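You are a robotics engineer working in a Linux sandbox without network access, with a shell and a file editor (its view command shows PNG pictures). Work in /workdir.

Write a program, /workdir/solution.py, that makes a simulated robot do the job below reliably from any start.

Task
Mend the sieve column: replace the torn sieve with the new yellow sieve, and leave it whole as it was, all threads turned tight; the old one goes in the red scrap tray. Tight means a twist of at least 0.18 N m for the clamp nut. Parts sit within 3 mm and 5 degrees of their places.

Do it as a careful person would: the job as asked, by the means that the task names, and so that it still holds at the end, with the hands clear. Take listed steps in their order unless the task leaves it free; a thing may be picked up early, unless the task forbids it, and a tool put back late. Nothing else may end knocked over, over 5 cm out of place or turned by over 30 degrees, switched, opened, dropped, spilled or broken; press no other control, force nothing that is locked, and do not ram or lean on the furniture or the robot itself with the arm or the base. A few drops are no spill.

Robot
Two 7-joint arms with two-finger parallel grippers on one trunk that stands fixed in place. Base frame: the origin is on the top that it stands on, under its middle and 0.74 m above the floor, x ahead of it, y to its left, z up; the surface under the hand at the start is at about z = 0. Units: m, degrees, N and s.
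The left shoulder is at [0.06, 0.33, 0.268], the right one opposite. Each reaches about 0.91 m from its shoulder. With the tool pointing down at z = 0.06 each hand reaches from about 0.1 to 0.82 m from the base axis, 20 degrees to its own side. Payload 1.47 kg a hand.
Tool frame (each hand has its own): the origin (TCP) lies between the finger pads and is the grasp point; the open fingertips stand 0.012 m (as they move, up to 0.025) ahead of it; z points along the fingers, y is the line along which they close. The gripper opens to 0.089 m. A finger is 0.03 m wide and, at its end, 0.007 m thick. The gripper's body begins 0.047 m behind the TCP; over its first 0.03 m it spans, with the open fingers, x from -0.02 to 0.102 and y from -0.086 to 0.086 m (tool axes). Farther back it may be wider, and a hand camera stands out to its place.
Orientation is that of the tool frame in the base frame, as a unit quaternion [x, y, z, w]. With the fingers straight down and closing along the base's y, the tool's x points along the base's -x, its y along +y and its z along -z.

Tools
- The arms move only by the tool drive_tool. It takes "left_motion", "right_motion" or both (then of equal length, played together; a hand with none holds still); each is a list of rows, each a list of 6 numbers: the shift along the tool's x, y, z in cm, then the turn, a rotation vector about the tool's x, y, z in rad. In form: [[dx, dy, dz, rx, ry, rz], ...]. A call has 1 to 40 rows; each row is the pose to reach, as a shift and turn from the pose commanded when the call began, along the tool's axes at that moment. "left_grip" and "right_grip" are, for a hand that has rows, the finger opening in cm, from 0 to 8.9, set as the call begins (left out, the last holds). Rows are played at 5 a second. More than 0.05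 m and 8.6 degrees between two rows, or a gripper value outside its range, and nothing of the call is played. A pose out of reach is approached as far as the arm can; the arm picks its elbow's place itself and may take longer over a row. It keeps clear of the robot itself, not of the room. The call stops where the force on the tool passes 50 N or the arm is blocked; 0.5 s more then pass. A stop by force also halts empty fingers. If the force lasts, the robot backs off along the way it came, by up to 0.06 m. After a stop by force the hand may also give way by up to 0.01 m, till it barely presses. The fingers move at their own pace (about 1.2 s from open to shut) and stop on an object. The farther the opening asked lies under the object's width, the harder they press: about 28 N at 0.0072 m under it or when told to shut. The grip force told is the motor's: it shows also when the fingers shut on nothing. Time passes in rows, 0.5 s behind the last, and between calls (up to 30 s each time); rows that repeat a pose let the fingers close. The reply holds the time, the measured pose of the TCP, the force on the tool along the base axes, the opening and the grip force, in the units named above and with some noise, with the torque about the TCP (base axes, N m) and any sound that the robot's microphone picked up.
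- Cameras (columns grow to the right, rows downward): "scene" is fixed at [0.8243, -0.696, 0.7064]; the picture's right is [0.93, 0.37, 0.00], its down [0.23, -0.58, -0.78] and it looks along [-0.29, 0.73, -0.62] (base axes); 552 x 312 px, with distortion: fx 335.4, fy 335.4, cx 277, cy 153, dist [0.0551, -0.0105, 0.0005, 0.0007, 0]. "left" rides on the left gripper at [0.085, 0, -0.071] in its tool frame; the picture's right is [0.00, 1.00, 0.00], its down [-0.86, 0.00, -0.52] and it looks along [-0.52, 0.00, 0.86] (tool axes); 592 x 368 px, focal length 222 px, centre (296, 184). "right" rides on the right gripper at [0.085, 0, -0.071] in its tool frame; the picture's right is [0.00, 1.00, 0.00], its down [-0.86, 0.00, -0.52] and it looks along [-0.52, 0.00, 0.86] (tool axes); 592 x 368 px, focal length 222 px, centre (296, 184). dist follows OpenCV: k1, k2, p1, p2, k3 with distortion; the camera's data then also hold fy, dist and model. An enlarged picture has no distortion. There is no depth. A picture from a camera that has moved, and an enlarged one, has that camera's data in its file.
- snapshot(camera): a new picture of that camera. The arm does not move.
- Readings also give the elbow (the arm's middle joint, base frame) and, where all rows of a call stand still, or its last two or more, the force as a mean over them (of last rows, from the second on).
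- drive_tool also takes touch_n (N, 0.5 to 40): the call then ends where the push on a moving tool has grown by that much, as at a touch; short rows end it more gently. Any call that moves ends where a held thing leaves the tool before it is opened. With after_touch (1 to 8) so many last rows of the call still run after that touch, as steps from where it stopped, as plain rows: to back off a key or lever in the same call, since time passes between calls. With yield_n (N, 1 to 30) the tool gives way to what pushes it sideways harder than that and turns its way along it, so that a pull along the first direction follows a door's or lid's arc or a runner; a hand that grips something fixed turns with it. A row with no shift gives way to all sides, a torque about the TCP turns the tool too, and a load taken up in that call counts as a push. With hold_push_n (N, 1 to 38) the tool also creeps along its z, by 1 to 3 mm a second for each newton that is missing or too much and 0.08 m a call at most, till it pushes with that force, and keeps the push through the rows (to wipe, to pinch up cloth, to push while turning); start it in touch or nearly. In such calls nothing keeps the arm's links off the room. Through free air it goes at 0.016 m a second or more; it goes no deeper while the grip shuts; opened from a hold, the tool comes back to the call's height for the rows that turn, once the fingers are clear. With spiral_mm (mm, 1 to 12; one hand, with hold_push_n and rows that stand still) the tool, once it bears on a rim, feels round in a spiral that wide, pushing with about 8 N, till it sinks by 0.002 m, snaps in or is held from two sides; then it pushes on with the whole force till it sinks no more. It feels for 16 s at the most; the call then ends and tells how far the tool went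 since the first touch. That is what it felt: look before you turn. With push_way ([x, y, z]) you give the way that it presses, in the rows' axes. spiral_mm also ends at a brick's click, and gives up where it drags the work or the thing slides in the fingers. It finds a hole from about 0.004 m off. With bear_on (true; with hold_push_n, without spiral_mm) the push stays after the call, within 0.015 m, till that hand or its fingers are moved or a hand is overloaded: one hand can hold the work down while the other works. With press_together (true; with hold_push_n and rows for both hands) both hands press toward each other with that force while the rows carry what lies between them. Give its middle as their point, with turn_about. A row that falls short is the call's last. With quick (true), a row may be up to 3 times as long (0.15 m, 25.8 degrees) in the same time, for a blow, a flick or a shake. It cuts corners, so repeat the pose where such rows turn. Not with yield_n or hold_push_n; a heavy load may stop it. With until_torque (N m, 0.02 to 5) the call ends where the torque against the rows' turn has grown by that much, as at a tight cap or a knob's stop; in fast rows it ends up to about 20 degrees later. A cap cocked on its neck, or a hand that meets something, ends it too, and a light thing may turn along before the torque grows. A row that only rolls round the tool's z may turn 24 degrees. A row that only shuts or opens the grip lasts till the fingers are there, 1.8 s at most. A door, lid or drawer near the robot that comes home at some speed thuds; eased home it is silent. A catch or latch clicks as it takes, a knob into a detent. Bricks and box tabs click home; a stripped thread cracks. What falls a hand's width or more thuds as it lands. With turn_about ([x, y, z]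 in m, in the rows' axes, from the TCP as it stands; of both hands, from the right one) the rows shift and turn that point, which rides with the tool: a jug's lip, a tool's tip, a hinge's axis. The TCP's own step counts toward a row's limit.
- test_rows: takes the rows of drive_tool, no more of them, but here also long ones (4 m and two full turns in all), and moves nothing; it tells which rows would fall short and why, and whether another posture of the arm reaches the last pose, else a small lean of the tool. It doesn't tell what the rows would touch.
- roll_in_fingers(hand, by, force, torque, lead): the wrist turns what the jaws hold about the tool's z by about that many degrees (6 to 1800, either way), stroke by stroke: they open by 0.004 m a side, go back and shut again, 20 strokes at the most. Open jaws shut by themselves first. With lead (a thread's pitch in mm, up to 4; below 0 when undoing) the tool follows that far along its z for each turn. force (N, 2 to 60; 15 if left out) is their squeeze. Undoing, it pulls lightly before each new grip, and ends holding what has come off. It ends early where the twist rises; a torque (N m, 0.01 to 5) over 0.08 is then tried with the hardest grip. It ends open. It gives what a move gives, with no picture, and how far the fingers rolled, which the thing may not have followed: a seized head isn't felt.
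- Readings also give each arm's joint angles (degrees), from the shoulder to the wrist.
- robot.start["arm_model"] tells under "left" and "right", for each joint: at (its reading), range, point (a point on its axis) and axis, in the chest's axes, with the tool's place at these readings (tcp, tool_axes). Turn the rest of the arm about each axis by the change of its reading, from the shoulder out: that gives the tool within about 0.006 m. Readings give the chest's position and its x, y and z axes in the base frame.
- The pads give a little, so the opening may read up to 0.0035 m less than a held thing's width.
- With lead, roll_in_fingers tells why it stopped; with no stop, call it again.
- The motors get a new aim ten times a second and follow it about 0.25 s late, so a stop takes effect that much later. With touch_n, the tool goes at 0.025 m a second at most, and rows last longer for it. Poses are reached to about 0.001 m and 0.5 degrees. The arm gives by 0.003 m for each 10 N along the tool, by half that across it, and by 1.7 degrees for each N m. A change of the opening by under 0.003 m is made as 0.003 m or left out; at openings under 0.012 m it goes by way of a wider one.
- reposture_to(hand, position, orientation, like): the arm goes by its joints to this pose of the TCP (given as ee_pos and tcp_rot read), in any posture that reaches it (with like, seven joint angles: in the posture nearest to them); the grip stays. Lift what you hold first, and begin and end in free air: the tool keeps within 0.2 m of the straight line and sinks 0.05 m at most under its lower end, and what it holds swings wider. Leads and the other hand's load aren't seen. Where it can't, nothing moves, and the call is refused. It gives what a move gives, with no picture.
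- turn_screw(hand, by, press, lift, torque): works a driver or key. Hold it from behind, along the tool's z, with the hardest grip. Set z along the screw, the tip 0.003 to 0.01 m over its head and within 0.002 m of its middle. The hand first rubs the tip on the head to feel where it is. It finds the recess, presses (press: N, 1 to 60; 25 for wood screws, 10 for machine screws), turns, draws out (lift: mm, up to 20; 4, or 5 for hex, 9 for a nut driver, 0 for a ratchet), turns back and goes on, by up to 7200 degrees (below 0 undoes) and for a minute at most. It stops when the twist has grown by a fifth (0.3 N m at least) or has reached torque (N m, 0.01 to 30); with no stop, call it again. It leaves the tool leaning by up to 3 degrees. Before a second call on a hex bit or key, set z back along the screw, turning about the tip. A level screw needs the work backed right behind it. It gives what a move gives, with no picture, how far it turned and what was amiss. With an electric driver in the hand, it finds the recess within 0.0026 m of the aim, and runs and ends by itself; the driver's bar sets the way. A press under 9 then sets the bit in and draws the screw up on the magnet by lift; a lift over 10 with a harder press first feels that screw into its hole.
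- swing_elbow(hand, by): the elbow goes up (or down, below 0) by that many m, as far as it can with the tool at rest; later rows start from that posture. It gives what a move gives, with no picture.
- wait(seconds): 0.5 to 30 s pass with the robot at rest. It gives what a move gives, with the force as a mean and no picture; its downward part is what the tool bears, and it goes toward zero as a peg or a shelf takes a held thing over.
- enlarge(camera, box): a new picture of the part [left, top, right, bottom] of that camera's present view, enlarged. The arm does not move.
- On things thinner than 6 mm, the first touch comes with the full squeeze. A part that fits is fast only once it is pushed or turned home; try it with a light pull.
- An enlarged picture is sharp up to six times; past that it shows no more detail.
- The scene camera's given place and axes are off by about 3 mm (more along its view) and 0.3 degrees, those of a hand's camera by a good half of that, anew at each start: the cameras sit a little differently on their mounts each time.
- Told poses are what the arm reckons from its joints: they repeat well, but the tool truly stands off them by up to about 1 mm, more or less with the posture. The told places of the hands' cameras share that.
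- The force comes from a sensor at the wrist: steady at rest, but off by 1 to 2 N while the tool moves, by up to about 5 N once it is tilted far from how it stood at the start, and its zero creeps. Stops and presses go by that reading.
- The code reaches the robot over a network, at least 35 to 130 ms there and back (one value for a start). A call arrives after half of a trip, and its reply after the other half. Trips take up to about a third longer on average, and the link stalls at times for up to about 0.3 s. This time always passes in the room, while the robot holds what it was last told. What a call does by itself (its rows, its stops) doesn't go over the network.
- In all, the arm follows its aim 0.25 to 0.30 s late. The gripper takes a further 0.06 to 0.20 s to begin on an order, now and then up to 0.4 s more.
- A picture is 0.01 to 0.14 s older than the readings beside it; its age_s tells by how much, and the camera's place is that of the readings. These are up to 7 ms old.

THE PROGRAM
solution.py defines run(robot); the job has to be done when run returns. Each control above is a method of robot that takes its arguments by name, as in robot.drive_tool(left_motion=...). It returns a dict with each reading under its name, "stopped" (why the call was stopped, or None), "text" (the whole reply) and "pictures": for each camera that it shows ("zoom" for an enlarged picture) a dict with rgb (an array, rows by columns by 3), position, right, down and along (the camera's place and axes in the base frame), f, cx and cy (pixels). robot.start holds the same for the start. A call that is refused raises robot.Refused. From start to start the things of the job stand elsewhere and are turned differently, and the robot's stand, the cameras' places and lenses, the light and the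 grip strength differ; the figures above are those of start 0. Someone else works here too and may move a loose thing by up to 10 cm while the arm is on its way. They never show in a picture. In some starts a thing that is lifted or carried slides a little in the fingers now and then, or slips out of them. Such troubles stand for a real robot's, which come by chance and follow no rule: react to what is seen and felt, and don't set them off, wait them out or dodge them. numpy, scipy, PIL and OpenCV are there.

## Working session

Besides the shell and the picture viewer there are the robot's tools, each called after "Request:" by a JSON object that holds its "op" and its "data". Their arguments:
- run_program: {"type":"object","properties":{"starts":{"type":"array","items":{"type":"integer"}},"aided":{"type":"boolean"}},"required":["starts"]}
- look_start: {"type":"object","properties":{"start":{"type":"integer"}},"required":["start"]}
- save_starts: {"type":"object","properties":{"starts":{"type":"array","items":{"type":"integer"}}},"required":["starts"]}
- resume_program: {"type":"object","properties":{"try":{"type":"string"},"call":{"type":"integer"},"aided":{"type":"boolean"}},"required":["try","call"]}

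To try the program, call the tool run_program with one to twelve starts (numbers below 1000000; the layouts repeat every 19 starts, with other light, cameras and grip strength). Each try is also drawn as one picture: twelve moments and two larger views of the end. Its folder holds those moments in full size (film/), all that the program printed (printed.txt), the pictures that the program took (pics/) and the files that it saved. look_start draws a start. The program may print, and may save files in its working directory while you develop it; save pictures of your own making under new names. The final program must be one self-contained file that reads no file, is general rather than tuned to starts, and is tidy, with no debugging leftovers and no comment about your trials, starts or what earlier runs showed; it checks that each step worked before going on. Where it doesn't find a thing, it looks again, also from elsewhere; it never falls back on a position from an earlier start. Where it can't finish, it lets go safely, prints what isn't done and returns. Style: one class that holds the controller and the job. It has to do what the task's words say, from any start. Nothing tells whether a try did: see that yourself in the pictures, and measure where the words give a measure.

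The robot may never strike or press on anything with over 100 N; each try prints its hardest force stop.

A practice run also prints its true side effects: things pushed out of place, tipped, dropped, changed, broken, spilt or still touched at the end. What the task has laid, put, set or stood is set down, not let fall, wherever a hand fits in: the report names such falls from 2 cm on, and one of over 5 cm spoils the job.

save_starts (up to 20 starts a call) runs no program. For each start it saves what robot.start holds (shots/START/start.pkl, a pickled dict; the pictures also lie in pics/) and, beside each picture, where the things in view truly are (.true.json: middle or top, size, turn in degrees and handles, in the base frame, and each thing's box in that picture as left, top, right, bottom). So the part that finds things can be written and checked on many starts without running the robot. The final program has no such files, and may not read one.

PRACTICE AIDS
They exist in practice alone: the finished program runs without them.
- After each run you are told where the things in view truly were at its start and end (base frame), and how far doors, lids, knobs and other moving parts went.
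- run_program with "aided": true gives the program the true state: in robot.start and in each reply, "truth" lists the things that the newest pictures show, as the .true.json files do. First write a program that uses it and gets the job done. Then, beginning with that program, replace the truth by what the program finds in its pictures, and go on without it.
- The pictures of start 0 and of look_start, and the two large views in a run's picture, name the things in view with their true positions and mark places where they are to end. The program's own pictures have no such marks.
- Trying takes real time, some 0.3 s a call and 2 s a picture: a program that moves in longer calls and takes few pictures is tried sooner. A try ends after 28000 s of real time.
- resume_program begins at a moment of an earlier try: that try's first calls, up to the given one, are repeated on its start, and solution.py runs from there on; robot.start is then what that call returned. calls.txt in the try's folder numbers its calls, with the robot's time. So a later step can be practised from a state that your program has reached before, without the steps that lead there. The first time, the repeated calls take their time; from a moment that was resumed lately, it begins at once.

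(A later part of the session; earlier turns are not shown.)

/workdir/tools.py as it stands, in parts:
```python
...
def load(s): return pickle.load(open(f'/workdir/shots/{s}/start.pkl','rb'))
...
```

Request:
{"op": "run_program", "data": {"starts": [19,20,21,22,23,28], "aided": true}}

```text
start 19: the program ran to its end; ended at 1061 s after 675 calls; force stops 0; side effects: none; picture: runs/015_start19/film.png
truly, at the start (base frame, m): sieve clamp middle [0.599, -0.101, 0.091], turned 65.0 degrees; white fines pan middle [0.599, -0.101, 0.029], turned 65.0 degrees; blue sieve middle [0.599, -0.101, 0.053], turned 65.0 degrees; green sieve middle [0.599, -0.101, 0.077], turned 65.0 degrees; yellow sieve middle [0.55, 0.29, 0.021], turned 85.0 degrees; red sieve middle [0.599, -0.101, 0.125], turned 65.0 degrees; sieve cover middle [0.599, -0.101, 0.146], turned 65.0 degrees; clamp bar middle [0.599, -0.101, 0.164], turned 65.0 degrees; clamp nut middle [0.571, -0.161, 0.179], turned 65.0 degrees; clamp nut middle [0.626, -0.041, 0.179], turned 65.0 degrees; torn sieve middle [0.599, -0.101, 0.101], turned 65.0 degrees; red scrap tray top [0.547, -0.3, 0.004], turned 95.0 degrees; leaflet middle [0.23, -0.013, 0.133], turned 95.0 degrees; drying pan middle [0.31, -0.315, 0.012], turned -79.0 degrees
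truly, at the end (base frame, m): sieve clamp middle [0.599, -0.102, 0.091], turned 66.0 degrees; white fines pan middle [0.598, -0.101, 0.029], turned 67.0 degrees; blue sieve middle [0.598, -0.101, 0.053], turned 67.0 degrees; green sieve middle [0.598, -0.101, 0.077], turned 67.0 degrees; yellow sieve middle [0.598, -0.101, 0.101], turned 67.0 degrees; red sieve middle [0.598, -0.101, 0.125], turned 66.0 degrees; sieve cover middle [0.598, -0.101, 0.146], turned 66.0 degrees; clamp bar middle [0.598, -0.101, 0.164], turned 66.0 degrees; clamp nut middle [0.572, -0.162, 0.179], turned 172.0 degrees; clamp nut middle [0.625, -0.041, 0.179], turned -179.0 degrees; torn sieve middle [0.547, -0.298, 0.019], turned 48.0 degrees; red scrap tray top [0.547, -0.3, 0.004], turned 95.0 degrees; drying pan middle [0.31, -0.315, 0.012], turned -79.0 degrees; support block middle [0.169, -0.475, 0.015], turned 178.0 degrees; sieve board middle [0.515, 0.329, 0.007], turned 85.0 degrees; red scrap tray middle [0.547, -0.3, 0.015], turned 95.0 degrees

start 20: the program ran to its end; ended at 674 s after 544 calls; force stops 0; side effects: none; picture: runs/015_start20/film.png
truly, at the start (base frame, m): sieve clamp middle [0.535, 0.098, 0.091], turned 138.0 degrees; white fines pan middle [0.535, 0.098, 0.029], turned 138.0 degrees; blue sieve middle [0.535, 0.098, 0.053], turned 138.0 degrees; green sieve middle [0.535, 0.098, 0.077], turned 138.0 degrees; yellow sieve middle [0.508, 0.324, 0.021], turned 90.0 degrees; red sieve middle [0.535, 0.098, 0.125], turned 138.0 degrees; sieve cover middle [0.535, 0.098, 0.146], turned 138.0 degrees; clamp bar middle [0.535, 0.098, 0.164], turned 138.0 degrees; clamp nut middle [0.584, 0.053, 0.179], turned 138.0 degrees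; clamp nut middle [0.486, 0.142, 0.179], turned 138.0 degrees; torn sieve middle [0.535, 0.098, 0.101], turned 138.0 degrees; red scrap tray top [0.493, -0.278, 0.004], turned 85.0 degrees; leaflet middle [0.21, 0.023, 0.133], turned 97.0 degrees; drying pan middle [0.26, -0.265, 0.012], turned -79.0 degrees; red scrap tray middle [0.493, -0.278, 0.015], turned 85.0 degrees; sieve board middle [0.47, 0.36, 0.007], turned 90.0 degrees
truly, at the end (base frame, m): sieve clamp middle [0.535, 0.098, 0.091], turned 138.0 degrees; white fines pan middle [0.535, 0.097, 0.029], turned 141.0 degrees; blue sieve middle [0.535, 0.097, 0.053], turned 141.0 degrees; green sieve middle [0.536, 0.098, 0.077], turned 142.0 degrees; yellow sieve middle [0.536, 0.097, 0.101], turned 143.0 degrees; red sieve middle [0.605, 0.188, 0.015], turned 149.0 degrees; sieve cover middle [0.604, 0.188, 0.037], turned 150.0 degrees; clamp bar middle [0.449, 0.008, 0.005], turned 135.0 degrees; clamp nut middle [0.604, -0.064, 0.011], turned -95.0 degrees; clamp nut middle [0.4, 0.188, 0.011], turned -83.0 degrees; torn sieve middle [0.494, -0.27, 0.019], turned 98.0 degrees; red scrap tray top [0.493, -0.278, 0.004], turned 85.0 degrees; sieve board middle [0.47, 0.36, 0.007], turned 90.0 degrees; drying pan middle [0.26, -0.265, 0.012], turned -79.0 degrees; support block middle [0.119, -0.425, 0.015], turned 178.0 degrees; red scrap tray middle [0.493, -0.278, 0.015], turned 85.0 degrees
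Stopped: it took too many tries. Not done: put on the yellow sieve, put on the red sieve, put on the clamp bar, screw on the clamp nut, screw on the clamp nut

start 21: the program ran to its end; ended at 878 s after 504 calls; force stops 0; side effects: none; picture: runs/015_start21/film.png
truly, at the start (base frame, m): sieve clamp middle [0.511, -0.116, 0.091], turned 35.0 degrees; white fines pan middle [0.511, -0.116, 0.029], turned 35.0 degrees; blue sieve middle [0.511, -0.116, 0.053], turned 35.0 degrees; green sieve middle [0.511, -0.116, 0.077], turned 35.0 degrees; yellow sieve middle [0.476, 0.295, 0.021], turned 91.0 degrees; red sieve middle [0.511, -0.116, 0.125], turned 35.0 degrees; sieve cover middle [0.511, -0.116, 0.146], turned 35.0 degrees; clamp bar middle [0.511, -0.116, 0.164], turned 35.0 degrees; clamp nut middle [0.458, -0.154, 0.179], turned 35.0 degrees; clamp nut middle [0.565, -0.078, 0.179], turned 35.0 degrees; torn sieve middle [0.511, -0.116, 0.101], turned 35.0 degrees; red scrap tray top [0.486, -0.31, 0.004], turned 74.0 degrees; leaflet middle [0.187, -0.02, 0.133], turned 94.0 degrees; drying pan middle [0.26, -0.315, 0.012], turned -79.0 degrees; red scrap tray middle [0.486, -0.31, 0.015], turned 74.0 degrees; sieve board middle [0.437, 0.33, 0.007], turned 91.0 degrees
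truly, at the end (base frame, m): sieve clamp middle [0.511, -0.117, 0.091], turned 35.0 degrees; white fines pan middle [0.511, -0.117, 0.029], turned 35.0 degrees; blue sieve middle [0.511, -0.117, 0.053], turned 35.0 degrees; green sieve middle [0.511, -0.117, 0.077], turned 35.0 degrees; yellow sieve middle [0.511, -0.117, 0.101], turned 31.0 degrees; red sieve middle [0.511, -0.118, 0.125], turned 35.0 degrees; sieve cover middle [0.511, -0.118, 0.146], turned 35.0 degrees; clamp bar middle [0.511, -0.118, 0.164], turned 35.0 degrees; clamp nut middle [0.457, -0.155, 0.179], turned 127.0 degrees; clamp nut middle [0.566, -0.079, 0.179], turned 149.0 degrees; torn sieve middle [0.487, -0.308, 0.019], turned 14.0 degrees; red scrap tray top [0.486, -0.31, 0.004], turned 74.0 degrees; drying pan middle [0.26, -0.315, 0.012], turned -79.0 degrees; sieve board middle [0.437, 0.33, 0.007], turned 91.0 degrees; red scrap tray middle [0.486, -0.31, 0.015], turned 74.0 degrees; support block middle [0.119, -0.475, 0.015], turned 178.0 degrees

start 22: the program ran to its end; ended at 8 s after 7 calls; force stops 0; side effects: none; picture: runs/015_start22/film.png
truly, at the start (base frame, m): sieve clamp middle [0.488, 0.15, 0.091], turned 148.0 degrees; white fines pan middle [0.488, 0.15, 0.029], turned 148.0 degrees; blue sieve middle [0.488, 0.15, 0.053], turned 148.0 degrees; green sieve middle [0.488, 0.15, 0.077], turned 148.0 degrees; yellow sieve middle [0.485, 0.357, 0.021], turned 88.0 degrees; red sieve middle [0.488, 0.15, 0.125], turned 148.0 degrees; sieve cover middle [0.488, 0.15, 0.146], turned 148.0 degrees; clamp bar middle [0.488, 0.15, 0.164], turned 148.0 degrees; clamp nut middle [0.544, 0.114, 0.179], turned 148.0 degrees; clamp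 nut middle [0.433, 0.185, 0.179], turned 148.0 degrees; torn sieve middle [0.488, 0.15, 0.101], turned 148.0 degrees; red scrap tray top [0.501, -0.218, 0.004], turned 110.0 degrees; red scrap tray middle [0.501, -0.218, 0.015], turned 110.0 degrees; drying pan middle [0.26, -0.265, 0.012], turned -79.0 degrees; leaflet middle [0.174, 0.059, 0.133], turned 90.0 degrees
truly, at the end (base frame, m): sieve clamp middle [0.488, 0.15, 0.091], turned 148.0 degrees; white fines pan middle [0.488, 0.15, 0.029], turned 148.0 degrees; blue sieve middle [0.488, 0.15, 0.053], turned 148.0 degrees; green sieve middle [0.488, 0.15, 0.077], turned 148.0 degrees; yellow sieve middle [0.485, 0.357, 0.021], turned 88.0 degrees; red sieve middle [0.488, 0.15, 0.125], turned 148.0 degrees; sieve cover middle [0.488, 0.15, 0.146], turned 148.0 degrees; clamp bar middle [0.488, 0.15, 0.164], turned 148.0 degrees; clamp nut middle [0.544, 0.114, 0.179], turned 148.0 degrees; clamp nut middle [0.433, 0.185, 0.179], turned 148.0 degrees; torn sieve middle [0.488, 0.15, 0.101], turned 148.0 degrees; red scrap tray top [0.501, -0.218, 0.004], turned 110.0 degrees; red scrap tray middle [0.501, -0.218, 0.015], turned 110.0 degrees; drying pan middle [0.26, -0.265, 0.012], turned -79.0 degrees; leaflet middle [0.174, 0.059, 0.133], turned 90.0 degrees
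Stopped: the hand fell short of its goal. Not done: take off the clamp nut, take off the clamp nut, take off the clamp bar, take off the red sieve, scrap the torn sieve, put on the yellow sieve, put on the red sieve, put on the clamp bar, screw on the clamp nut, screw on the clamp nut
The hand is not back at rest: the hand fell short of its goal

start 23: the program ran to its end; ended at 873 s after 565 calls; force stops 0; side effects: none; picture: runs/015_start23/film.png
truly, at the start (base frame, m): sieve clamp middle [0.517, -0.131, 0.091], turned 107.0 degrees; white fines pan middle [0.517, -0.131, 0.029], turned 107.0 degrees; blue sieve middle [0.517, -0.131, 0.053], turned 107.0 degrees; green sieve middle [0.517, -0.131, 0.077], turned 107.0 degrees; yellow sieve middle [0.559, 0.186, 0.021], turned 81.0 degrees; red sieve middle [0.517, -0.131, 0.125], turned 107.0 degrees; sieve cover middle [0.517, -0.131, 0.146], turned 107.0 degrees; clamp bar middle [0.517, -0.131, 0.164], turned 107.0 degrees; clamp nut middle [0.536, -0.194, 0.179], turned 107.0 degrees; clamp nut middle [0.497, -0.068, 0.179], turned 107.0 degrees; torn sieve middle [0.517, -0.131, 0.101], turned 107.0 degrees; red scrap tray top [0.529, -0.386, 0.004], turned 97.0 degrees; leaflet middle [0.246, -0.129, 0.133], turned 84.0 degrees
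truly, at the end (base frame, m): sieve clamp middle [0.516, -0.131, 0.091], turned 108.0 degrees; white fines pan middle [0.517, -0.131, 0.029], turned 108.0 degrees; blue sieve middle [0.517, -0.131, 0.053], turned 108.0 degrees; green sieve middle [0.517, -0.131, 0.077], turned 108.0 degrees; yellow sieve middle [0.517, -0.131, 0.101], turned 108.0 degrees; red sieve middle [0.517, -0.13, 0.125], turned 108.0 degrees; sieve cover middle [0.517, -0.13, 0.146], turned 108.0 degrees; clamp bar middle [0.516, -0.131, 0.164], turned 107.0 degrees; clamp nut middle [0.536, -0.194, 0.179], turned -138.0 degrees; clamp nut middle [0.496, -0.068, 0.179], turned -129.0 degrees; torn sieve middle [0.532, -0.391, 0.019], turned 81.0 degrees; red scrap tray top [0.529, -0.386, 0.004], turned 97.0 degrees; drying pan middle [0.31, -0.415, 0.012], turned -79.0 degrees; red scrap tray middle [0.529, -0.386, 0.015], turned 97.0 degrees; support block middle [0.169, -0.575, 0.015], turned 178.0 degrees; leaflet middle [0.246, -0.129, 0.133], turned 84.0 degrees

start 28: the program ran to its end; ended at 853 s after 544 calls; force stops 0; side effects: none; picture: runs/015_start28/film.png
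truly, at the start (base frame, m): sieve clamp middle [0.476, -0.01, 0.091], turned 131.0 degrees; white fines pan middle [0.476, -0.01, 0.029], turned 131.0 degrees; blue sieve middle [0.476, -0.01, 0.053], turned 131.0 degrees; green sieve middle [0.476, -0.01, 0.077], turned 131.0 degrees; yellow sieve middle [0.555, 0.231, 0.021], turned 89.0 degrees; red sieve middle [0.476, -0.01, 0.125], turned 131.0 degrees; sieve cover middle [0.476, -0.01, 0.146], turned 131.0 degrees; clamp bar middle [0.476, -0.01, 0.164], turned 131.0 degrees; clamp nut middle [0.52, -0.06, 0.179], turned 131.0 degrees; clamp nut middle [0.433, 0.04, 0.179], turned 131.0 degrees; torn sieve middle [0.476, -0.01, 0.101], turned 131.0 degrees; red scrap tray top [0.519, -0.372, 0.004], turned 74.0 degrees; leaflet middle [0.228, -0.059, 0.133], turned 89.0 degrees; sieve board middle [0.517, 0.268, 0.007], turned 89.0 degrees
truly, at the end (base frame, m): sieve clamp middle [0.476, -0.01, 0.091], turned 131.0 degrees; white fines pan middle [0.476, -0.011, 0.029], turned 131.0 degrees; blue sieve middle [0.476, -0.011, 0.053], turned 131.0 degrees; green sieve middle [0.476, -0.011, 0.077], turned 131.0 degrees; yellow sieve middle [0.477, -0.011, 0.101], turned 131.0 degrees; red sieve middle [0.476, -0.011, 0.125], turned 132.0 degrees; sieve cover middle [0.476, -0.011, 0.146], turned 132.0 degrees; clamp bar middle [0.476, -0.011, 0.164], turned 131.0 degrees; clamp nut middle [0.52, -0.06, 0.179], turned -118.0 degrees; clamp nut middle [0.433, 0.04, 0.179], turned -129.0 degrees; torn sieve middle [0.525, -0.369, 0.019], turned 89.0 degrees; red scrap tray top [0.519, -0.372, 0.004], turned 74.0 degrees; drying pan middle [0.31, -0.365, 0.012], turned -79.0 degrees; support block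 middle [0.169, -0.525, 0.015], turned 178.0 degrees; red scrap tray middle [0.519, -0.372, 0.015], turned 74.0 degrees; sieve board middle [0.517, 0.268, 0.007], turned 89.0 degrees
```

```bash
cd /workdir; cat runs/015_start22/log.txt | cut -c1-200; cat runs/015_start22/calls.txt | cut -c1-250; for s in 19 20 21 23 28; do tail -1 runs/015_start$s/log.txt; grep -c '!!' runs/015_start$s/log.txt; grep '!!\|STOP\|HEARD' runs/015_start$s/log.txt | grep -v 'torque grew' | head -12 | cut -c1-180; done
```

```text
   0    0.0  survey left
   4    5.1    !! travel the hand fell short of its goal
   4    5.1  let_go right
   7    7.5   !! travel the hand fell short of its goal
   7    7.5  END real 9 cpu 0
1 2.6 s drive_tool
2 3.5 s drive_tool
3 4.3 s drive_tool
4 5.1 s drive_tool
5 5.9 s drive_tool
6 6.7 s drive_tool
7 7.5 s drive_tool
 675 1060.6  END real 3002 cpu 49
2
 261  454.8    !! insert the yellow sieve does not go home
 312  526.9    !! insert the yellow sieve does not go home
 544  673.5  END real 1764 cpu 42
0
 504  878.2  END real 2463 cpu 41
0
 565  873.4  END real 2597 cpu 42
0
 544  853.3  END real 2537 cpu 43
0
```

```bash
cd /workdir && awk '/put_on/{f=1} f' runs/015_start20/log.txt | head -90 | cut -c1-190
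```

```text
 219  370.1  put_on right yellow sieve
 220  374.3   travel <0.3300 -0.4200 0.3400 y141.6 t0.0> [-0.7  0.6  0.1] q7 66.0
 221  377.1   travel <0.5080 0.3240 0.0740 y-162.0 t0.0> [ 0.2  0.6 -0.5] q7 19.5
 222  377.1      fit q0.75 1 [1.7601 0.0047 2.109 ]
 222  377.1   measure yellow sieve True <0.5098 0.3240 0.0061 y-0.1 t4.3>  TRUE d=[ 0.7 -0.4  0.1] yaw 90.0 tilt 0
 222  377.1   read_label left yellow sieve
 223  378.3    travel <0.5098 0.3240 0.0761 y-162.0 t0.0> [-0.2601  1.4953 -0.209 ] q7 19.4
 224  378.3       fit q0.75 1 [-0.3092  0.1941  0.0633]
 224  378.3    measure yellow sieve True <0.5095 0.3242 0.0062 y-0.1 t4.4>  TRUE d=[ 0.4 -0.2  0.1] yaw 90.0 tilt 0
 225  378.3   plan -> (<0.5073 0.3234 0.0356 y-132.3 t0.0>,<0.5347 0.0978 0.0860 y137.7 t0.0>)
 225  378.3   take left yellow sieve <0.5073 0.3234 0.0356 y-132.3 t0.0>
 226  380.2    travel <0.5073 0.3234 0.0806 y-132.3 t0.0> [ 0.0057  0.8609 -0.0835] q7 48.8
 227  380.2       fit q0.74 1 [0.1348 0.5314 0.1251]
 227  380.2    measure yellow sieve True <0.5096 0.3247 0.0063 y88.0 t4.5>  TRUE d=[ 0.7 -0.   0.3] yaw 90.0 tilt 0
 232  387.4       fit q0.72 1 [-0.1301  0.2138  0.4465]
 232  387.4    measure_hold [ 0.8127  0.8308 28.6425] [-0.0412 -0.0381 -0.9984] TRUE d=[0.9 0.7 0.8] yaw 90.0 tilt 0
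 232  387.4   insert left <0.5347 0.0978 0.0860 y137.7 t0.0>
 233  393.0    travel <0.5349 0.0982 0.1357 y-82.8 t176.8> [-0.938   0.232  -0.7625] q7 122.8
 234  393.0       fit q0.77 1 [-0.4153 -1.5339 -0.2385]
 234  393.0    measure_hold [-0.6482  0.2394 28.9561] [ 0.0053 -0.0324 -0.9995] TRUE d=[0.4 0.2 1. ] yaw 140.0 tilt 3
 236  393.0       fit q0.69 2 [ 0.2701 -0.5517  0.    ]
 236  393.0    measure_clamp <0.5350 0.0972 0.0000 y137.6 t0.0> TRUE d=[-0.  -0.8  0. ] yaw 138.0 tilt 0 
 239  397.1    lower 0.000748 [-0.3, 0.0, 1.3] [0.1701 0.8071]
 239  397.1    release left
 241  400.2  put_on -> False
 241  400.2  put_on left yellow sieve
 244  400.2      fit q0.72 3 [-0.1785  0.224   0.    ]
 244  400.2   measure_clamp <0.5348 0.0974 0.0000 y137.7 t0.0> TRUE d=[-0.2 -0.6  0. ] yaw 138.0 tilt 0 
 245  400.2      fit q0.75 1 [0.3723 1.741  0.2477]
 245  400.2   measure yellow sieve True <0.5353 0.1001 0.0870 y137.8 t4.8>  TRUE d=[0.3 0.8 0.9] yaw 139.0 tilt 0
 245  400.2   plan -> (<0.5354 0.0976 0.1164 y-72.3 t0.0>,<0.5348 0.0974 0.0860 y137.7 t0.0>)
 245  400.2   take left yellow sieve <0.5354 0.0976 0.1164 y-72.3 t0.0>
 246  402.1    travel <0.5354 0.0976 0.1614 y-72.3 t0.0> [-0.5667  0.0031  0.0069] q7 135.9
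 247  402.1       fit q0.77 1 [ 0.0093 -0.124  -0.14  ]
 247  402.1    measure yellow sieve True <0.5353 0.0999 0.0869 y137.7 t4.4>  TRUE d=[0.5 0.8 0.8] yaw 139.0 tilt 0
 252  409.1       fit q0.77 1 [ 0.0533 -1.432  -0.4071]
 252  409.1    measure_hold [ 0.3034  0.318  29.5488] [-0.0104 -0.0093 -0.9999] TRUE d=[-0.   0.1  0.2] yaw 140.0 tilt 0
 252  409.1   insert left <0.5348 0.0974 0.0860 y137.7 t0.0>
 253  410.6    travel <0.5348 0.0974 0.1366 y-72.3 t0.8> [-0.4755  0.7679 -0.152 ] q7 135.5
 254  410.6       fit q0.78 1 [ 0.0085 -0.1609  0.1436]
 254  410.6    measure_hold [ 0.1471  0.2768 29.4056] [-0.0087 -0.0069 -0.9999] TRUE d=[0.4 0.2 1. ] yaw 140.0 tilt 0
 256  410.6       fit q0.67 2 [0.4521 0.1635 0.    ]
 256  410.6    measure_clamp <0.5353 0.0976 0.0000 y137.9 t0.0> TRUE d=[ 0.3 -0.4  0. ] yaw 138.0 tilt 0 
 259  414.9    lower 0.0006934 [-0.3, 0.0, 1.2] [-0.4657  0.1136]
 259  414.9    release left
 261  418.2  put_on -> False
 261  418.2  put_on left yellow sieve
 264  418.2      fit q0.68 3 [ 0.1039 -0.3541  0.    ]
 264  418.2   measure_clamp <0.5354 0.0973 0.0000 y137.7 t0.0> TRUE d=[ 0.4 -0.7  0. ] yaw 138.0 tilt 0 
 265  418.2      fit q0.75 1 [-0.0996  1.9311  0.076 ]
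 265  418.2   measure yellow sieve True <0.5349 0.0995 0.0868 y137.6 t4.5>  TRUE d=[-0.1  0.3  0.7] yaw 140.0 tilt 0
 265  418.2   plan -> (<0.5350 0.0972 0.1162 y-72.3 t0.0>,<0.5354 0.0973 0.0860 y137.7 t0.0>)
 265  418.2   take left yellow sieve <0.5350 0.0972 0.1162 y-72.3 t0.0>
 266  419.9    travel <0.5350 0.0972 0.1612 y-72.3 t0.0> [-0.3074  0.5111 -0.2776] q7 135.7
 267  419.9       fit q0.75 1 [-0.259  -0.2963 -0.0941]
 267  419.9    measure yellow sieve True <0.5346 0.0992 0.0867 y137.5 t4.4>  TRUE d=[-0.2  0.1  0.6] yaw 140.0 tilt 0
 272  427.2       fit q0.79 1 [ 0.2232 -1.5877 -0.537 ]
 272  427.2    measure_hold [ 0.0936  0.2943 29.956 ] [-0.0036 -0.0141 -0.9999] TRUE d=[0.2 0.5 0.3] yaw 140.0 tilt 0
 272  427.2   insert left <0.5354 0.0973 0.0860 y137.7 t0.0>
 273  428.8    travel <0.5355 0.0973 0.1370 y-72.2 t0.8> [-1.0918  0.295  -0.4573] q7 135.5
 274  428.8       fit q0.80 1 [ 0.1048 -0.2516  0.2482]
 274  428.8    measure_hold [-0.1772  0.3154 29.7069] [-0.0025 -0.0142 -0.9999] TRUE d=[0.4 0.4 0.8] yaw 140.0 tilt 0
 276  428.8       fit q0.67 2 [ 0.097  -0.0546  0.    ]
 276  428.8    measure_clamp <0.5355 0.0972 0.0000 y137.8 t0.0> TRUE d=[ 0.5 -0.8  0. ] yaw 138.0 tilt 0 
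 279  433.1    lower 0.0003911 [-0.1, -0.1, 0.6] [-0.2948  0.432 ]
 279  433.1    release left
 281  436.2  put_on -> False
 281  436.2  put_on left yellow sieve
 284  436.2      fit q0.68 3 [-0.1987 -0.1253  0.    ]
 284  436.2   measure_clamp <0.5353 0.0971 0.0000 y137.7 t0.0> TRUE d=[ 0.3 -0.9  0. ] yaw 138.0 tilt 0 
 285  436.2      fit q0.75 1 [0.0302 1.6615 0.4032]
 285  436.2   measure yellow sieve True <0.5351 0.0994 0.0868 y137.4 t4.4>  TRUE d=[0.3 0.2 0.8] yaw 140.0 tilt 0
 285  436.2   plan -> (<0.5355 0.0971 0.1162 y-72.3 t0.0>,<0.5353 0.0971 0.0860 y137.7 t0.0>)
 285  436.2   take left yellow sieve <0.5355 0.0971 0.1162 y-72.3 t0.0>
 286  437.8    travel <0.5355 0.0971 0.1612 y-72.3 t0.0> [-0.5064  0.258   0.3921] q7 135.6
 287  437.8       fit q0.74 1 [-0.0829  0.3395 -0.1881]
 287  437.8    measure yellow sieve True <0.5350 0.0997 0.0866 y137.4 t4.6>  TRUE d=[0.2 0.5 0.6] yaw 140.0 tilt 0
 292  444.8       fit q0.76 1 [ 0.6477 -1.7399 -0.0621]
 292  444.8    measure_hold [-0.0044  0.367  29.6578] [-0.0015 -0.0017 -1.    ] TRUE d=[0.3 0.5 0.1] yaw 141.0 tilt 0
 292  444.8   insert left <0.5353 0.0971 0.0860 y137.7 t0.0>
 293  446.3    travel <0.5350 0.0970 0.1367 y-72.0 t0.1> [-0.257   0.4815  0.3417] q7 135.8
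 294  446.3       fit q0.79 1 [-0.0524 -0.2517 -0.1551]
 294  446.3    measure_hold [-0.229   0.2404 29.8117] [-0.0006 -0.0006 -1.    ] TRUE d=[0.  0.4 0.2] yaw 141.0 tilt 0
 296  446.3       fit q0.67 2 [0.1058 0.0148 0.    ]
 296  446.3    measure_clamp <0.5354 0.0971 0.0000 y137.9 t0.0> TRUE d=[ 0.4 -0.9  0. ] yaw 138.0 tilt 0 
 299  450.5    lower 0.0003882 [0.0, 0.1, 1.2] [-0.0899 -0.1499]
 299  450.5    release left
 301  453.6  put_on -> False
 301  453.6  put_on left yellow sieve
 304  453.6      fit q0.70 3 [-0.1473  0.1716  0.    ]
```

```bash
cd /workdir && ls runs/015_start20/pics | grep png | sed -n 118,150p | tr '\n' ' '; python - <<'E'
import pickle,json
for s in (3,):
    d=pickle.load(open(f'shots/{s}/start.pkl','rb'))
    for k in d:
        if k.startswith(('left_','right_')): print(k,d[k])
E
cat runs/015_start22/pics/000_right.json; cat runs/015_start22/pics/000_left.json; sed -n 218,226p runs/015_start20/calls.txt
```

```text
302_zoom.png 304_zoom.png 309_zoom.png 311_zoom.png 312_left.png 313_zoom.png 320_left.png 321_zoom.png 322_zoom.png 323_zoom.png 325_zoom.png 330_zoom.png 332_zoom.png 333_left.png 334_zoom.png 341_left.png 342_zoom.png 343_zoom.png 344_zoom.png 346_zoom.png 351_zoom.png 353_zoom.png 354_left.png 355_zoom.png 361_left.png 362_zoom.png 363_zoom.png 364_zoom.png 366_zoom.png 372_zoom.png 374_zoom.png 375_left.png 376_zoom.png left_ee_pos [0.2894, 0.2638, 0.4057]
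left_tcp_rot [0.0, 1.0, 0.0, 0.0]
left_contact_force [0.0, 0.0, 0.0]
left_torque [0.01, 0.0, 0.0]
left_opening 0.0887
left_finger_force 0.0
left_joint angles [61.5, -49.6, -22.2, 122.2, -17.3, 104.6, -137.8]
left_elbow [-0.0141, 0.5081, 0.495]
right_ee_pos [0.3274, -0.3302, 0.3577]
right_tcp_rot [0.001, 1.0, 0.0, 0.001]
right_contact_force [0.0, 0.0, -0.1]
right_torque [0.0, 0.0, 0.0]
right_opening 0.0887
right_finger_force 0.0
right_joint angles [60.6, -55.0, -32.7, 128.2, -26.8, 100.7, -144.9]
right_elbow [-0.021, -0.5311, 0.4722]
{"position": [0.3476, -0.3297, 0.4279], "right": [0.0007, 1.0, -0.0051], "down": [0.8557, 0.0019, 0.5175], "along": [0.5175, -0.0048, -0.8557], "f": 221.8, "cx": 296.0, "cy": 184.0, "age_s": 0.048}{"position": [0.244, 0.2124, 0.4967], "right": [0.0012, 1.0, -0.0004], "down": [0.8555, -0.0009, 0.5178], "along": [0.5178, -0.0009, -0.8555], "f": 221.8, "cx": 296.0, "cy": 184.0, "age_s": 0.04}218 370.1 s drive_tool
219 370.1 s enlarge
220 374.3 s drive_tool
221 377.1 s drive_tool
222 377.1 s enlarge
223 378.3 s drive_tool
224 378.3 s enlarge
225 378.4 s enlarge
226 380.2 s drive_tool
```

View /workdir/runs/015_start22/film.png

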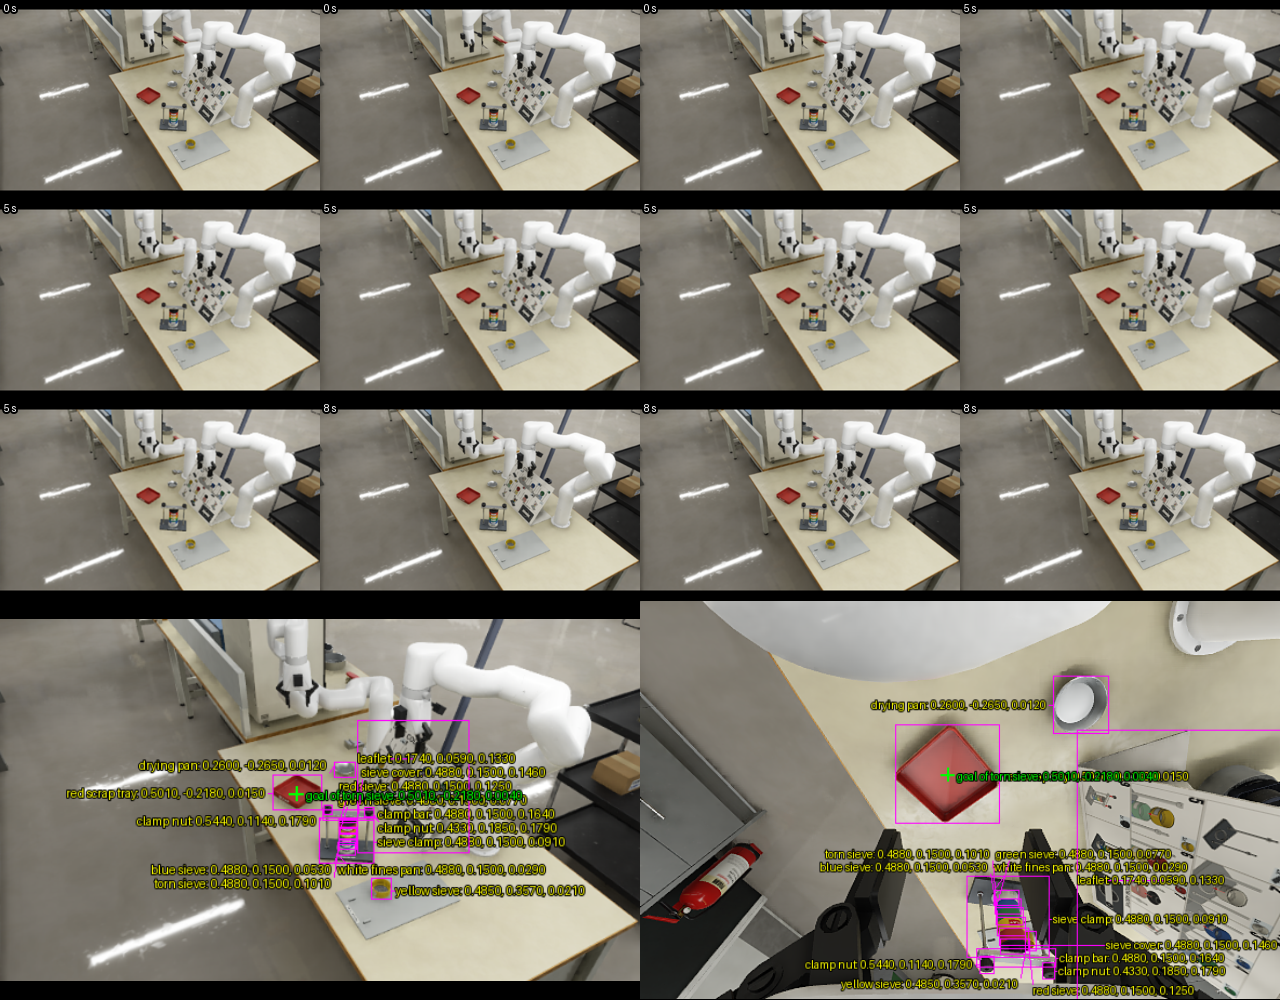

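```bash
cd /workdir && grep -n "calibrate <" runs/015_start20/log.txt | cut -c1-200; grep -n "measure yellow\|measure torn\|measure red" runs/015_start{19,21,23,28}/log.txt | cut -c12-170; ls runs/015_start20/pics | grep png | awk -F_ '$1>215 && $1<270' | tr '\n' ' '
```

```text
15:  19   38.5   calibrate <0.5352 0.0977 0.0000 y137.5 t0.0> TRUE d=[ 0.2 -0.3  0. ] yaw 138.0 tilt 0 [ 0.6818  1.0084 -0.5638  5.9077  2.0738  1.2076]
145: 199  346.6   calibrate <0.5347 0.0978 0.0000 y137.7 t0.0> TRUE d=[-0.3 -0.2  0. ] yaw 138.0 tilt 0 [-0.4717 -1.0441  1.7649  8.4652 -0.4794  0.0026]
art19/log.txt:123: 178  345.6   measure red sieve True <0.5996 -0.1016 0.1105 y66.0 t0.0> seated TRUE d=[0.6 0.4 0.5] yaw 66.0 tilt 0
art19/log.txt:128: 180  349.0    measure red sieve True <0.5996 -0.1019 0.1107 y66.0 t0.0> seated TRUE d=[0.6 0.1 0.7] yaw 66.0 tilt 0
art19/log.txt:140: 192  368.7   measure red sieve True <0.4369 0.0560 0.0009 y60.0 t0.0>  TRUE d=[-0.1 -0.   0.9] yaw 60.0 tilt 0
art19/log.txt:147: 197  372.4   measure torn sieve True <0.5995 -0.1019 0.0863 y66.2 t0.0> seated TRUE d=[0.5 0.1 0.3] yaw 66.0 tilt 0
art19/log.txt:153: 201  375.4    measure torn sieve True <0.5992 -0.1019 0.0862 y66.2 t0.0> seated TRUE d=[0.2 0.1 0.2] yaw 66.0 tilt 0
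art19/log.txt:165: 213  395.3   measure torn sieve True <0.5472 -0.2980 0.0046 y48.6 t0.0>  TRUE d=[ 0.2 -0.   0.6] yaw 48.0 tilt 0
art19/log.txt:171: 216  402.7   measure yellow sieve True <0.5483 0.2893 0.0050 y-0.0 t0.0>  TRUE d=[-1.7 -0.7 -1. ] yaw 85.0 tilt 0
art19/log.txt:175: 218  404.0    measure yellow sieve True <0.5502 0.2891 0.0067 y0.0 t3.6>  TRUE d=[-0.7 -0.9  0.7] yaw 85.0 tilt 0
art19/log.txt:180: 221  406.2    measure yellow sieve True <0.5507 0.2895 0.0069 y85.0 t3.8>  TRUE d=[-0.3 -0.8  0.8] yaw 85.0 tilt 0
art19/log.txt:221: 271  475.5   measure yellow sieve True <0.4462 -0.1720 -0.0045 y44.6 t0.0>  TRUE d=[-0.8  0.  -4.5] yaw 47.0 tilt 0
art19/log.txt:226: 273  479.1    measure yellow sieve True <0.4482 -0.1715 0.0006 y44.7 t3.8>  TRUE d=[0.2 0.5 0.6] yaw 47.0 tilt 0
art19/log.txt:265: 320  539.9   measure yellow sieve True <0.4469 -0.1717 0.0008 y44.9 t0.0>  TRUE d=[-0.1  0.3  0.8] yaw 46.0 tilt 0
art19/log.txt:270: 322  543.1    measure yellow sieve True <0.4472 -0.1718 0.0005 y44.9 t0.0>  TRUE d=[0.2 0.2 0.5] yaw 46.0 tilt 0
art19/log.txt:286: 340  564.0   measure yellow sieve True <0.5979 -0.1009 0.0862 y66.4 t0.0> seated TRUE d=[-0.1  0.1  0.2] yaw 68.0 tilt 0
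art19/log.txt:290: 342  567.3    measure yellow sieve True <0.5961 -0.0994 0.0821 y66.4 t0.0>  TRUE d=[-1.9  1.6 -3.9] yaw 68.0 tilt 0
art19/log.txt:293: 345  568.7    measure yellow sieve True <0.5964 -0.0992 0.0826 y66.4 t0.0>  TRUE d=[-1.6  1.8 -3.4] yaw 68.0 tilt 0
art19/log.txt:296: 348  573.7    measure yellow sieve True <0.5975 -0.0994 0.0864 y66.3 t4.3>  TRUE d=[-0.2  0.5  0.4] yaw 68.0 tilt 0
art19/log.txt:299: 351  578.7    measure yellow sieve True <0.5973 -0.0994 0.0849 y66.4 t5.2>  TRUE d=[-0.7  0.3 -1.1] yaw 68.0 tilt 0
art19/log.txt:304: 354  582.4    measure yellow sieve True <0.5987 -0.0995 0.0872 y67.9 t4.4>  TRUE d=[0.3 0.4 1.2] yaw 68.0 tilt 0
art19/log.txt:320: 372  599.9   measure yellow sieve True <0.5995 -0.1002 0.0866 y66.5 t4.1>  TRUE d=[-0.1 -0.1  0.5] yaw 67.0 tilt 0
art19/log.txt:325: 374  601.9    measure yellow sieve True <0.5995 -0.1001 0.0866 y66.5 t4.6>  TRUE d=[-0.2 -0.1  0.6] yaw 67.0 tilt 0
art19/log.txt:345: 398  626.9   measure yellow sieve True <0.6002 -0.1013 0.0865 y66.7 t4.1>  TRUE d=[ 0.5 -0.1  0.4] yaw 67.0 tilt 0
art19/log.txt:350: 400  628.9    measure yellow sieve True <0.6006 -0.1013 0.0864 y66.8 t4.5>  TRUE d=[ 0.7 -0.1  0.4] yaw 67.0 tilt 0
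art19/log.txt:366: 418  645.6   measure yellow sieve True <0.5983 -0.1028 0.0859 y66.9 t0.0> seated TRUE d=[ 0.3 -0.8 -0.1] yaw 67.0 tilt 0
art19/log.txt:370: 420  649.5    measure yellow sieve True <0.5972 -0.1015 0.0818 y66.9 t0.0>  TRUE d=[-0.8  0.5 -4.2] yaw 67.0 tilt 0
art19/log.txt:375: 423  652.8    measure yellow sieve True <0.5985 -0.1038 0.0855 y66.9 t0.0> seated TRUE d=[ 0.5 -1.8 -0.5] yaw 67.0 tilt 0
art19/log.txt:395: 447  676.9   measure yellow sieve True <0.5994 -0.1009 0.0863 y66.1 t0.0> seated TRUE d=[0.4 0.1 0.3] yaw 66.0 tilt 0
art19/log.txt:399: 449  680.4    measure yellow sieve True <0.5987 -0.1003 0.0849 y66.1 t0.0> seated TRUE d=[-0.3  0.7 -1.1] yaw 66.0 tilt 0
art19/log.txt:404: 452  684.0   measure red sieve True <0.4370 0.0559 0.0010 y60.0 t0.0>  TRUE d=[-0.  -0.1  1. ] yaw 60.0 tilt 0
art19/log.txt:409: 454  687.0    measure red sieve True <0.4368 0.0560 0.0009 y60.0 t0.0>  TRUE d=[-0.2 -0.   0.9] yaw 60.0 tilt 0
art19/log.txt:425: 473  707.8   measure red sieve True <0.5986 -0.1013 0.1105 y66.0 t0.0> seated TRUE d=[ 0.6 -0.3  0.5] yaw 66.0 tilt 0
art19/log.txt:429: 475  710.9    measure red sieve True <0.5987 -0.1012 0.1108 y66.0 t0.0> seated TRUE d=[ 0.7 -0.2  0.8] yaw 66.0 tilt 0
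art21/log.txt:126: 185  353.2   measure red sieve True <0.5110 -0.1170 0.1102 y35.7 t0.0> seated TRUE d=[ 0.  -1.   0.2] yaw 35.0 tilt 0
art21/log.txt:131: 187  355.8    measure red sieve True <0.5109 -0.1169 0.1105 y35.7 t0.0> seated TRUE d=[-0.1 -0.9  0.5] yaw 35.0 tilt 0
art21/log.txt:143: 199  374.3   measure red sieve True <0.6038 -0.1962 0.0007 y30.0 t0.0>  TRUE d=[-0.2 -1.2  0.7] yaw 29.0 tilt 0
art21/log.txt:150: 204  377.4   measure torn sieve True <0.5105 -0.1171 0.0858 y35.4 t0.0> seated TRUE d=[-0.5 -1.1 -0.2] yaw 35.0 tilt 0
art21/log.txt:156: 208  380.7    measure torn sieve True <0.5105 -0.1170 0.0858 y35.4 t0.0> seated TRUE d=[-0.5 -1.  -0.2] yaw 35.0 tilt 0
art21/log.txt:168: 220  399.4   measure torn sieve True <0.4866 -0.3091 0.0044 y14.5 t0.0>  TRUE d=[-0.4 -1.1  0.4] yaw 14.0 tilt 0
art21/log.txt:174: 225  407.2   measure yellow sieve True <0.4738 0.2901 -0.0009 y0.0 t4.0>  TRUE d=[-2.5 -3.9 -7. ] yaw 91.0 tilt 0
art21/log.txt:178: 227  409.0    measure yellow sieve True <0.4754 0.2931 0.0042 y-0.1 t0.0>  TRUE d=[-0.6 -1.9 -1.8] yaw 91.0 tilt 0
art21/log.txt:181: 230  410.7    measure yellow sieve True <0.4762 0.2952 0.0048 y-0.1 t4.0>  TRUE d=[-0.8 -0.2 -1.3] yaw 91.0 tilt 0
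art21/log.txt:186: 233  413.4    measure yellow sieve True <0.4770 0.2956 0.0064 y94.0 t4.5>  TRUE d=[ 0.1 -0.2  0.3] yaw 91.0 tilt 0
art21/log.txt:202: 251  436.4   measure yellow sieve True <0.5100 -0.1159 0.0858 y34.9 t0.0> seated TRUE d=[ 0.   0.1 -0.2] yaw 32.0 tilt 0
art21/log.txt:206: 253  440.0    measure yellow sieve True <0.5110 -0.1166 0.0849 y34.9 t0.0> seated TRUE d=[ 1.  -0.6 -1.1] yaw 32.0 tilt 0
art21/log.txt:209: 256  444.9    measure yellow sieve True <0.5104 -0.1163 0.0860 y34.9 t0.0> seated TRUE d=[ 0.4 -0.3 -0. ] yaw 32.0 tilt 0
art21/log.txt:212: 259  453.1    measure yellow sieve True <0.5107 -0.1157 0.0858 y34.9 t0.0> seated TRUE d=[ 0.7  0.3 -0.2] yaw 32.0 tilt 0
art21/log.txt:215: 263  460.9    measure yellow sieve True <0.5100 -0.1160 0.0856 y34.9 t0.0> seated TRUE d=[-0.   0.  -0.4] yaw 32.0 tilt 0
art21/log.txt:218: 266  464.7    measure yellow sieve True <0.5115 -0.1170 0.0860 y34.9 t0.0> seated TRUE d=[ 1.5 -1.  -0. ] yaw 32.0 tilt 0
art21/log.txt:221: 269  470.6    measure yellow sieve True <0.5103 -0.1160 0.0860 y34.9 t0.0> seated TRUE d=[ 0.3 -0.   0. ] yaw 32.0 tilt 0
art21/log.txt:224: 272  478.4    measure yellow sieve True <0.5104 -0.1155 0.0856 y34.9 t0.0> seated TRUE d=[ 0.4  0.5 -0.4] yaw 32.0 tilt 0
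art21/log.txt:227: 275  481.9    measure yellow sieve True <0.5116 -0.1167 0.0854 y34.9 t0.0> seated TRUE d=[ 1.6 -0.7 -0.6] yaw 32.0 tilt 0
art21/log.txt:233: 280  490.5   measure red sieve True <0.6039 -0.1962 0.0007 y30.0 t0.0>  TRUE d=[-0.1 -1.2  0.7] yaw 29.0 tilt 0
art21/log.txt:238: 282  492.5    measure red sieve True <0.6037 -0.1964 0.0006 y30.0 t0.0>  TRUE d=[-0.3 -1.4  0.6] yaw 29.0 tilt 0
art21/log.txt:254: 301  513.4   measure red sieve True <0.5105 -0.1178 0.1105 y35.4 t0.0> seated TRUE d=[-0.5 -0.8  0.5] yaw 36.0 tilt 0
art21/log.txt:258: 303  516.6    measure red sieve True <0.5102 -0.1180 0.1106 y35.4 t0.0> seated TRUE d=[-0.8 -1.   0.6] yaw 36.0 tilt 0
art23/log.txt:120: 177  321.1   measure red sieve True <0.5171 -0.1291 0.1097 y107.7 t0.0> seated TRUE d=[ 0.1  1.9 -0.3] yaw 108.0 tilt 0
art23/log.txt:125: 179  324.0    measure red sieve True <0.5171 -0.1290 0.1100 y107.7 t0.0> seated TRUE d=[0.1 2.  0. ] yaw 108.0 tilt 0
art23/log.txt:137: 191  343.7   measure red sieve True <0.6526 -0.2797 0.0007 y90.2 t0.0>  TRUE d=[1.6 1.3 0.7] yaw 90.0 tilt 0
art23/log.txt:144: 196  347.2   measure torn sieve True <0.5165 -0.1275 0.0863 y107.9 t4.2>  TRUE d=[-0.2  2.5  0.3] yaw 108.0 tilt 0
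art23/log.txt:150: 200  350.3    measure torn sieve True <0.5158 -0.1278 0.0866 y107.8 t4.2>  TRUE d=[-0.5  2.4  0.6] yaw 108.0 tilt 0
art23/log.txt:162: 212  369.7   measure torn sieve True <0.5328 -0.3877 0.0049 y82.9 t3.7>  TRUE d=[0.8 2.4 0.8] yaw 81.0 tilt 0
art23/log.txt:173: 223  386.8   measure yellow sieve True <0.5607 0.1869 0.0056 y-0.0 t0.0>  TRUE d=[ 1.7  0.9 -0.4] yaw 81.0 tilt 0
art23/log.txt:177: 225  388.0    measure yellow sieve True <0.5609 0.1868 0.0055 y-0.0 t0.0>  TRUE d=[ 1.9  0.8 -0.5] yaw 81.0 tilt 0
art23/log.txt:180: 228  392.0    measure yellow sieve True <0.5602 0.1865 0.0056 y-0.0 t0.0>  TRUE d=[ 1.2  0.5 -0.4] yaw 81.0 tilt 0
art23/log.txt:185: 231  394.4    measure yellow sieve True <0.5602 0.1860 0.0057 y81.0 t0.0>  TRUE d=[ 1.2  0.  -0.3] yaw 81.0 tilt 0
art23/log.txt:201: 249  415.1   measure yellow sieve True <0.5173 -0.1332 0.0853 y107.6 t0.0> seated TRUE d=[ 0.3 -1.2 -0.7] yaw 108.0 tilt 0
art23/log.txt:205: 251  418.3    measure yellow sieve True <0.5187 -0.1317 0.0863 y107.6 t4.4>  TRUE d=[ 0.7 -0.3  0.3] yaw 108.0 tilt 0
art23/log.txt:208: 254  419.5    measure yellow sieve True <0.5188 -0.1317 0.0863 y107.6 t4.9>  TRUE d=[ 0.7 -0.2  0.3] yaw 108.0 tilt 0
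art23/log.txt:211: 257  426.6    measure yellow sieve True <0.5181 -0.1322 0.0853 y107.4 t0.0> seated TRUE d=[ 1.1 -0.2 -0.7] yaw 108.0 tilt 0
art23/log.txt:214: 260  433.7    measure yellow sieve True <0.5172 -0.1322 0.0854 y107.4 t0.0> seated TRUE d=[ 0.2 -0.2 -0.6] yaw 108.0 tilt 0
art23/log.txt:220: 264  442.2   measure red sieve True <0.6522 -0.2796 0.0005 y90.2 t0.0>  TRUE d=[1.2 1.4 0.5] yaw 90.0 tilt 0
art23/log.txt:225: 266  443.4    measure red sieve True <0.6523 -0.2798 0.0005 y90.2 t0.0>  TRUE d=[1.3 1.2 0.5] yaw 90.0 tilt 0
art23/log.txt:241: 285  464.5   measure red sieve True <0.5178 -0.1287 0.1100 y107.5 t0.0> seated TRUE d=[ 0.8  1.3 -0. ] yaw 108.0 tilt 0
art23/log.txt:245: 287  470.0    measure red sieve True <0.5176 -0.1289 0.1095 y107.5 t0.0> seated TRUE d=[ 0.6  1.1 -0.5] yaw 108.0 tilt 0
art28/log.txt:120: 174  318.3   measure red sieve True <0.4767 -0.0099 0.1105 y130.6 t0.0> seated TRUE d=[-0.3  0.1  0.5] yaw 131.0 tilt 0
art28/log.txt:125: 176  320.8    measure red sieve True <0.4768 -0.0098 0.1106 y130.6 t0.0> seated TRUE d=[-0.2  0.2  0.6] yaw 131.0 tilt 0
art28/log.txt:137: 188  338.4   measure red sieve True <0.6162 0.0795 0.0010 y134.9 t0.0>  TRUE d=[0.2 0.5 1. ] yaw 135.0 tilt 0
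art28/log.txt:149: 201  351.6   measure torn sieve True <0.4768 -0.0092 0.0829 y131.1 t3.7>  TRUE d=[-0.8 -0.  -3.1] yaw 131.0 tilt 0
art28/log.txt:155: 206  357.4    measure torn sieve True <0.4766 -0.0114 0.0856 y131.1 t0.0> seated TRUE d=[-0.4 -1.4 -0.4] yaw 131.0 tilt 0
art28/log.txt:167: 219  379.7   measure torn sieve True <0.5246 -0.3699 0.0039 y88.8 t0.0>  TRUE d=[-0.4 -0.9 -0.1] yaw 89.0 tilt 0
art28/log.txt:173: 222  387.4   measure yellow sieve True <0.5547 0.2313 0.0064 y-0.0 t0.0>  TRUE d=[-0.3  0.3  0.4] yaw 89.0 tilt 0
art28/log.txt:177: 225  389.6    measure yellow sieve True <0.5544 0.2313 0.0063 y0.0 t0.0>  TRUE d=[-0.6  0.3  0.3] yaw 89.0 tilt 0
art28/log.txt:182: 228  391.5    measure yellow sieve True <0.5543 0.2313 0.0061 y90.0 t0.0>  TRUE d=[-0.7  0.3  0.1] yaw 89.0 tilt 0
art28/log.txt:199: 247  412.6   measure yellow sieve True <0.4786 -0.0100 0.0864 y130.6 t4.4>  TRUE d=[0.5 0.9 0.4] yaw 129.0 tilt 0
art28/log.txt:204: 249  414.6    measure yellow sieve True <0.4785 -0.0103 0.0863 y130.6 t4.5>  TRUE d=[0.3 0.8 0.3] yaw 129.0 tilt 0
art28/log.txt:220: 267  431.4   measure yellow sieve True <0.4779 -0.0104 0.0852 y130.6 t0.0> seated TRUE d=[ 0.9  0.6 -0.8] yaw 129.0 tilt 0
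art28/log.txt:224: 269  435.1    measure yellow sieve True <0.4780 -0.0091 0.0865 y130.6 t4.3>  TRUE d=[0.3 1.  0.5] yaw 129.0 tilt 0
art28/log.txt:227: 272  436.3    measure yellow sieve True <0.4782 -0.0091 0.0867 y130.6 t4.6>  TRUE d=[0.4 1.  0.6] yaw 129.0 tilt 0
art28/log.txt:232: 275  439.4    measure yellow sieve True <0.4778 -0.0086 0.0867 y128.6 t4.6>  TRUE d=[0.4 1.2 0.6] yaw 129.0 tilt 0
art28/log.txt:248: 293  456.0   measure yellow sieve True <0.4773 -0.0110 0.0860 y131.0 t0.0> seated TRUE d=[ 0.3  0.  -0. ] yaw 131.0 tilt 0
art28/log.txt:252: 295  459.2    measure yellow sieve True <0.4772 -0.0106 0.0861 y131.0 t0.0> seated TRUE d=[0.2 0.4 0.1] yaw 131.0 tilt 0
art28/log.txt:257: 298  462.4   measure red sieve True <0.6164 0.0800 0.0010 y134.9 t0.0>  TRUE d=[0.4 1.  1. ] yaw 135.0 tilt 0
art28/log.txt:262: 300  464.3    measure red sieve True <0.6160 0.0800 0.0009 y134.9 t0.0>  TRUE d=[0.  1.  0.9] yaw 135.0 tilt 0
art28/log.txt:278: 319  483.2   measure red sieve True <0.4767 -0.0105 0.1106 y131.3 t0.0> seated TRUE d=[0.7 0.5 0.6] yaw 132.0 tilt 0
art28/log.txt:282: 321  486.3    measure red sieve True <0.4769 -0.0107 0.1108 y131.3 t0.0> seated TRUE d=[0.9 0.3 0.8] yaw 132.0 tilt 0
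216_zoom.png 218_zoom.png 223_zoom.png 227_right.png 228_zoom.png 229_zoom.png 231_right.png 232_zoom.png 233_zoom.png 234_right.png 235_zoom.png 236_zoom.png 237_zoom.png 238_right.png 239_scene.png 241_zoom.png 246_zoom.png 248_zoom.png 254_zoom.png 257_zoom.png 259_zoom.png 260_zoom.png 262_zoom.png 268_zoom.png 
```

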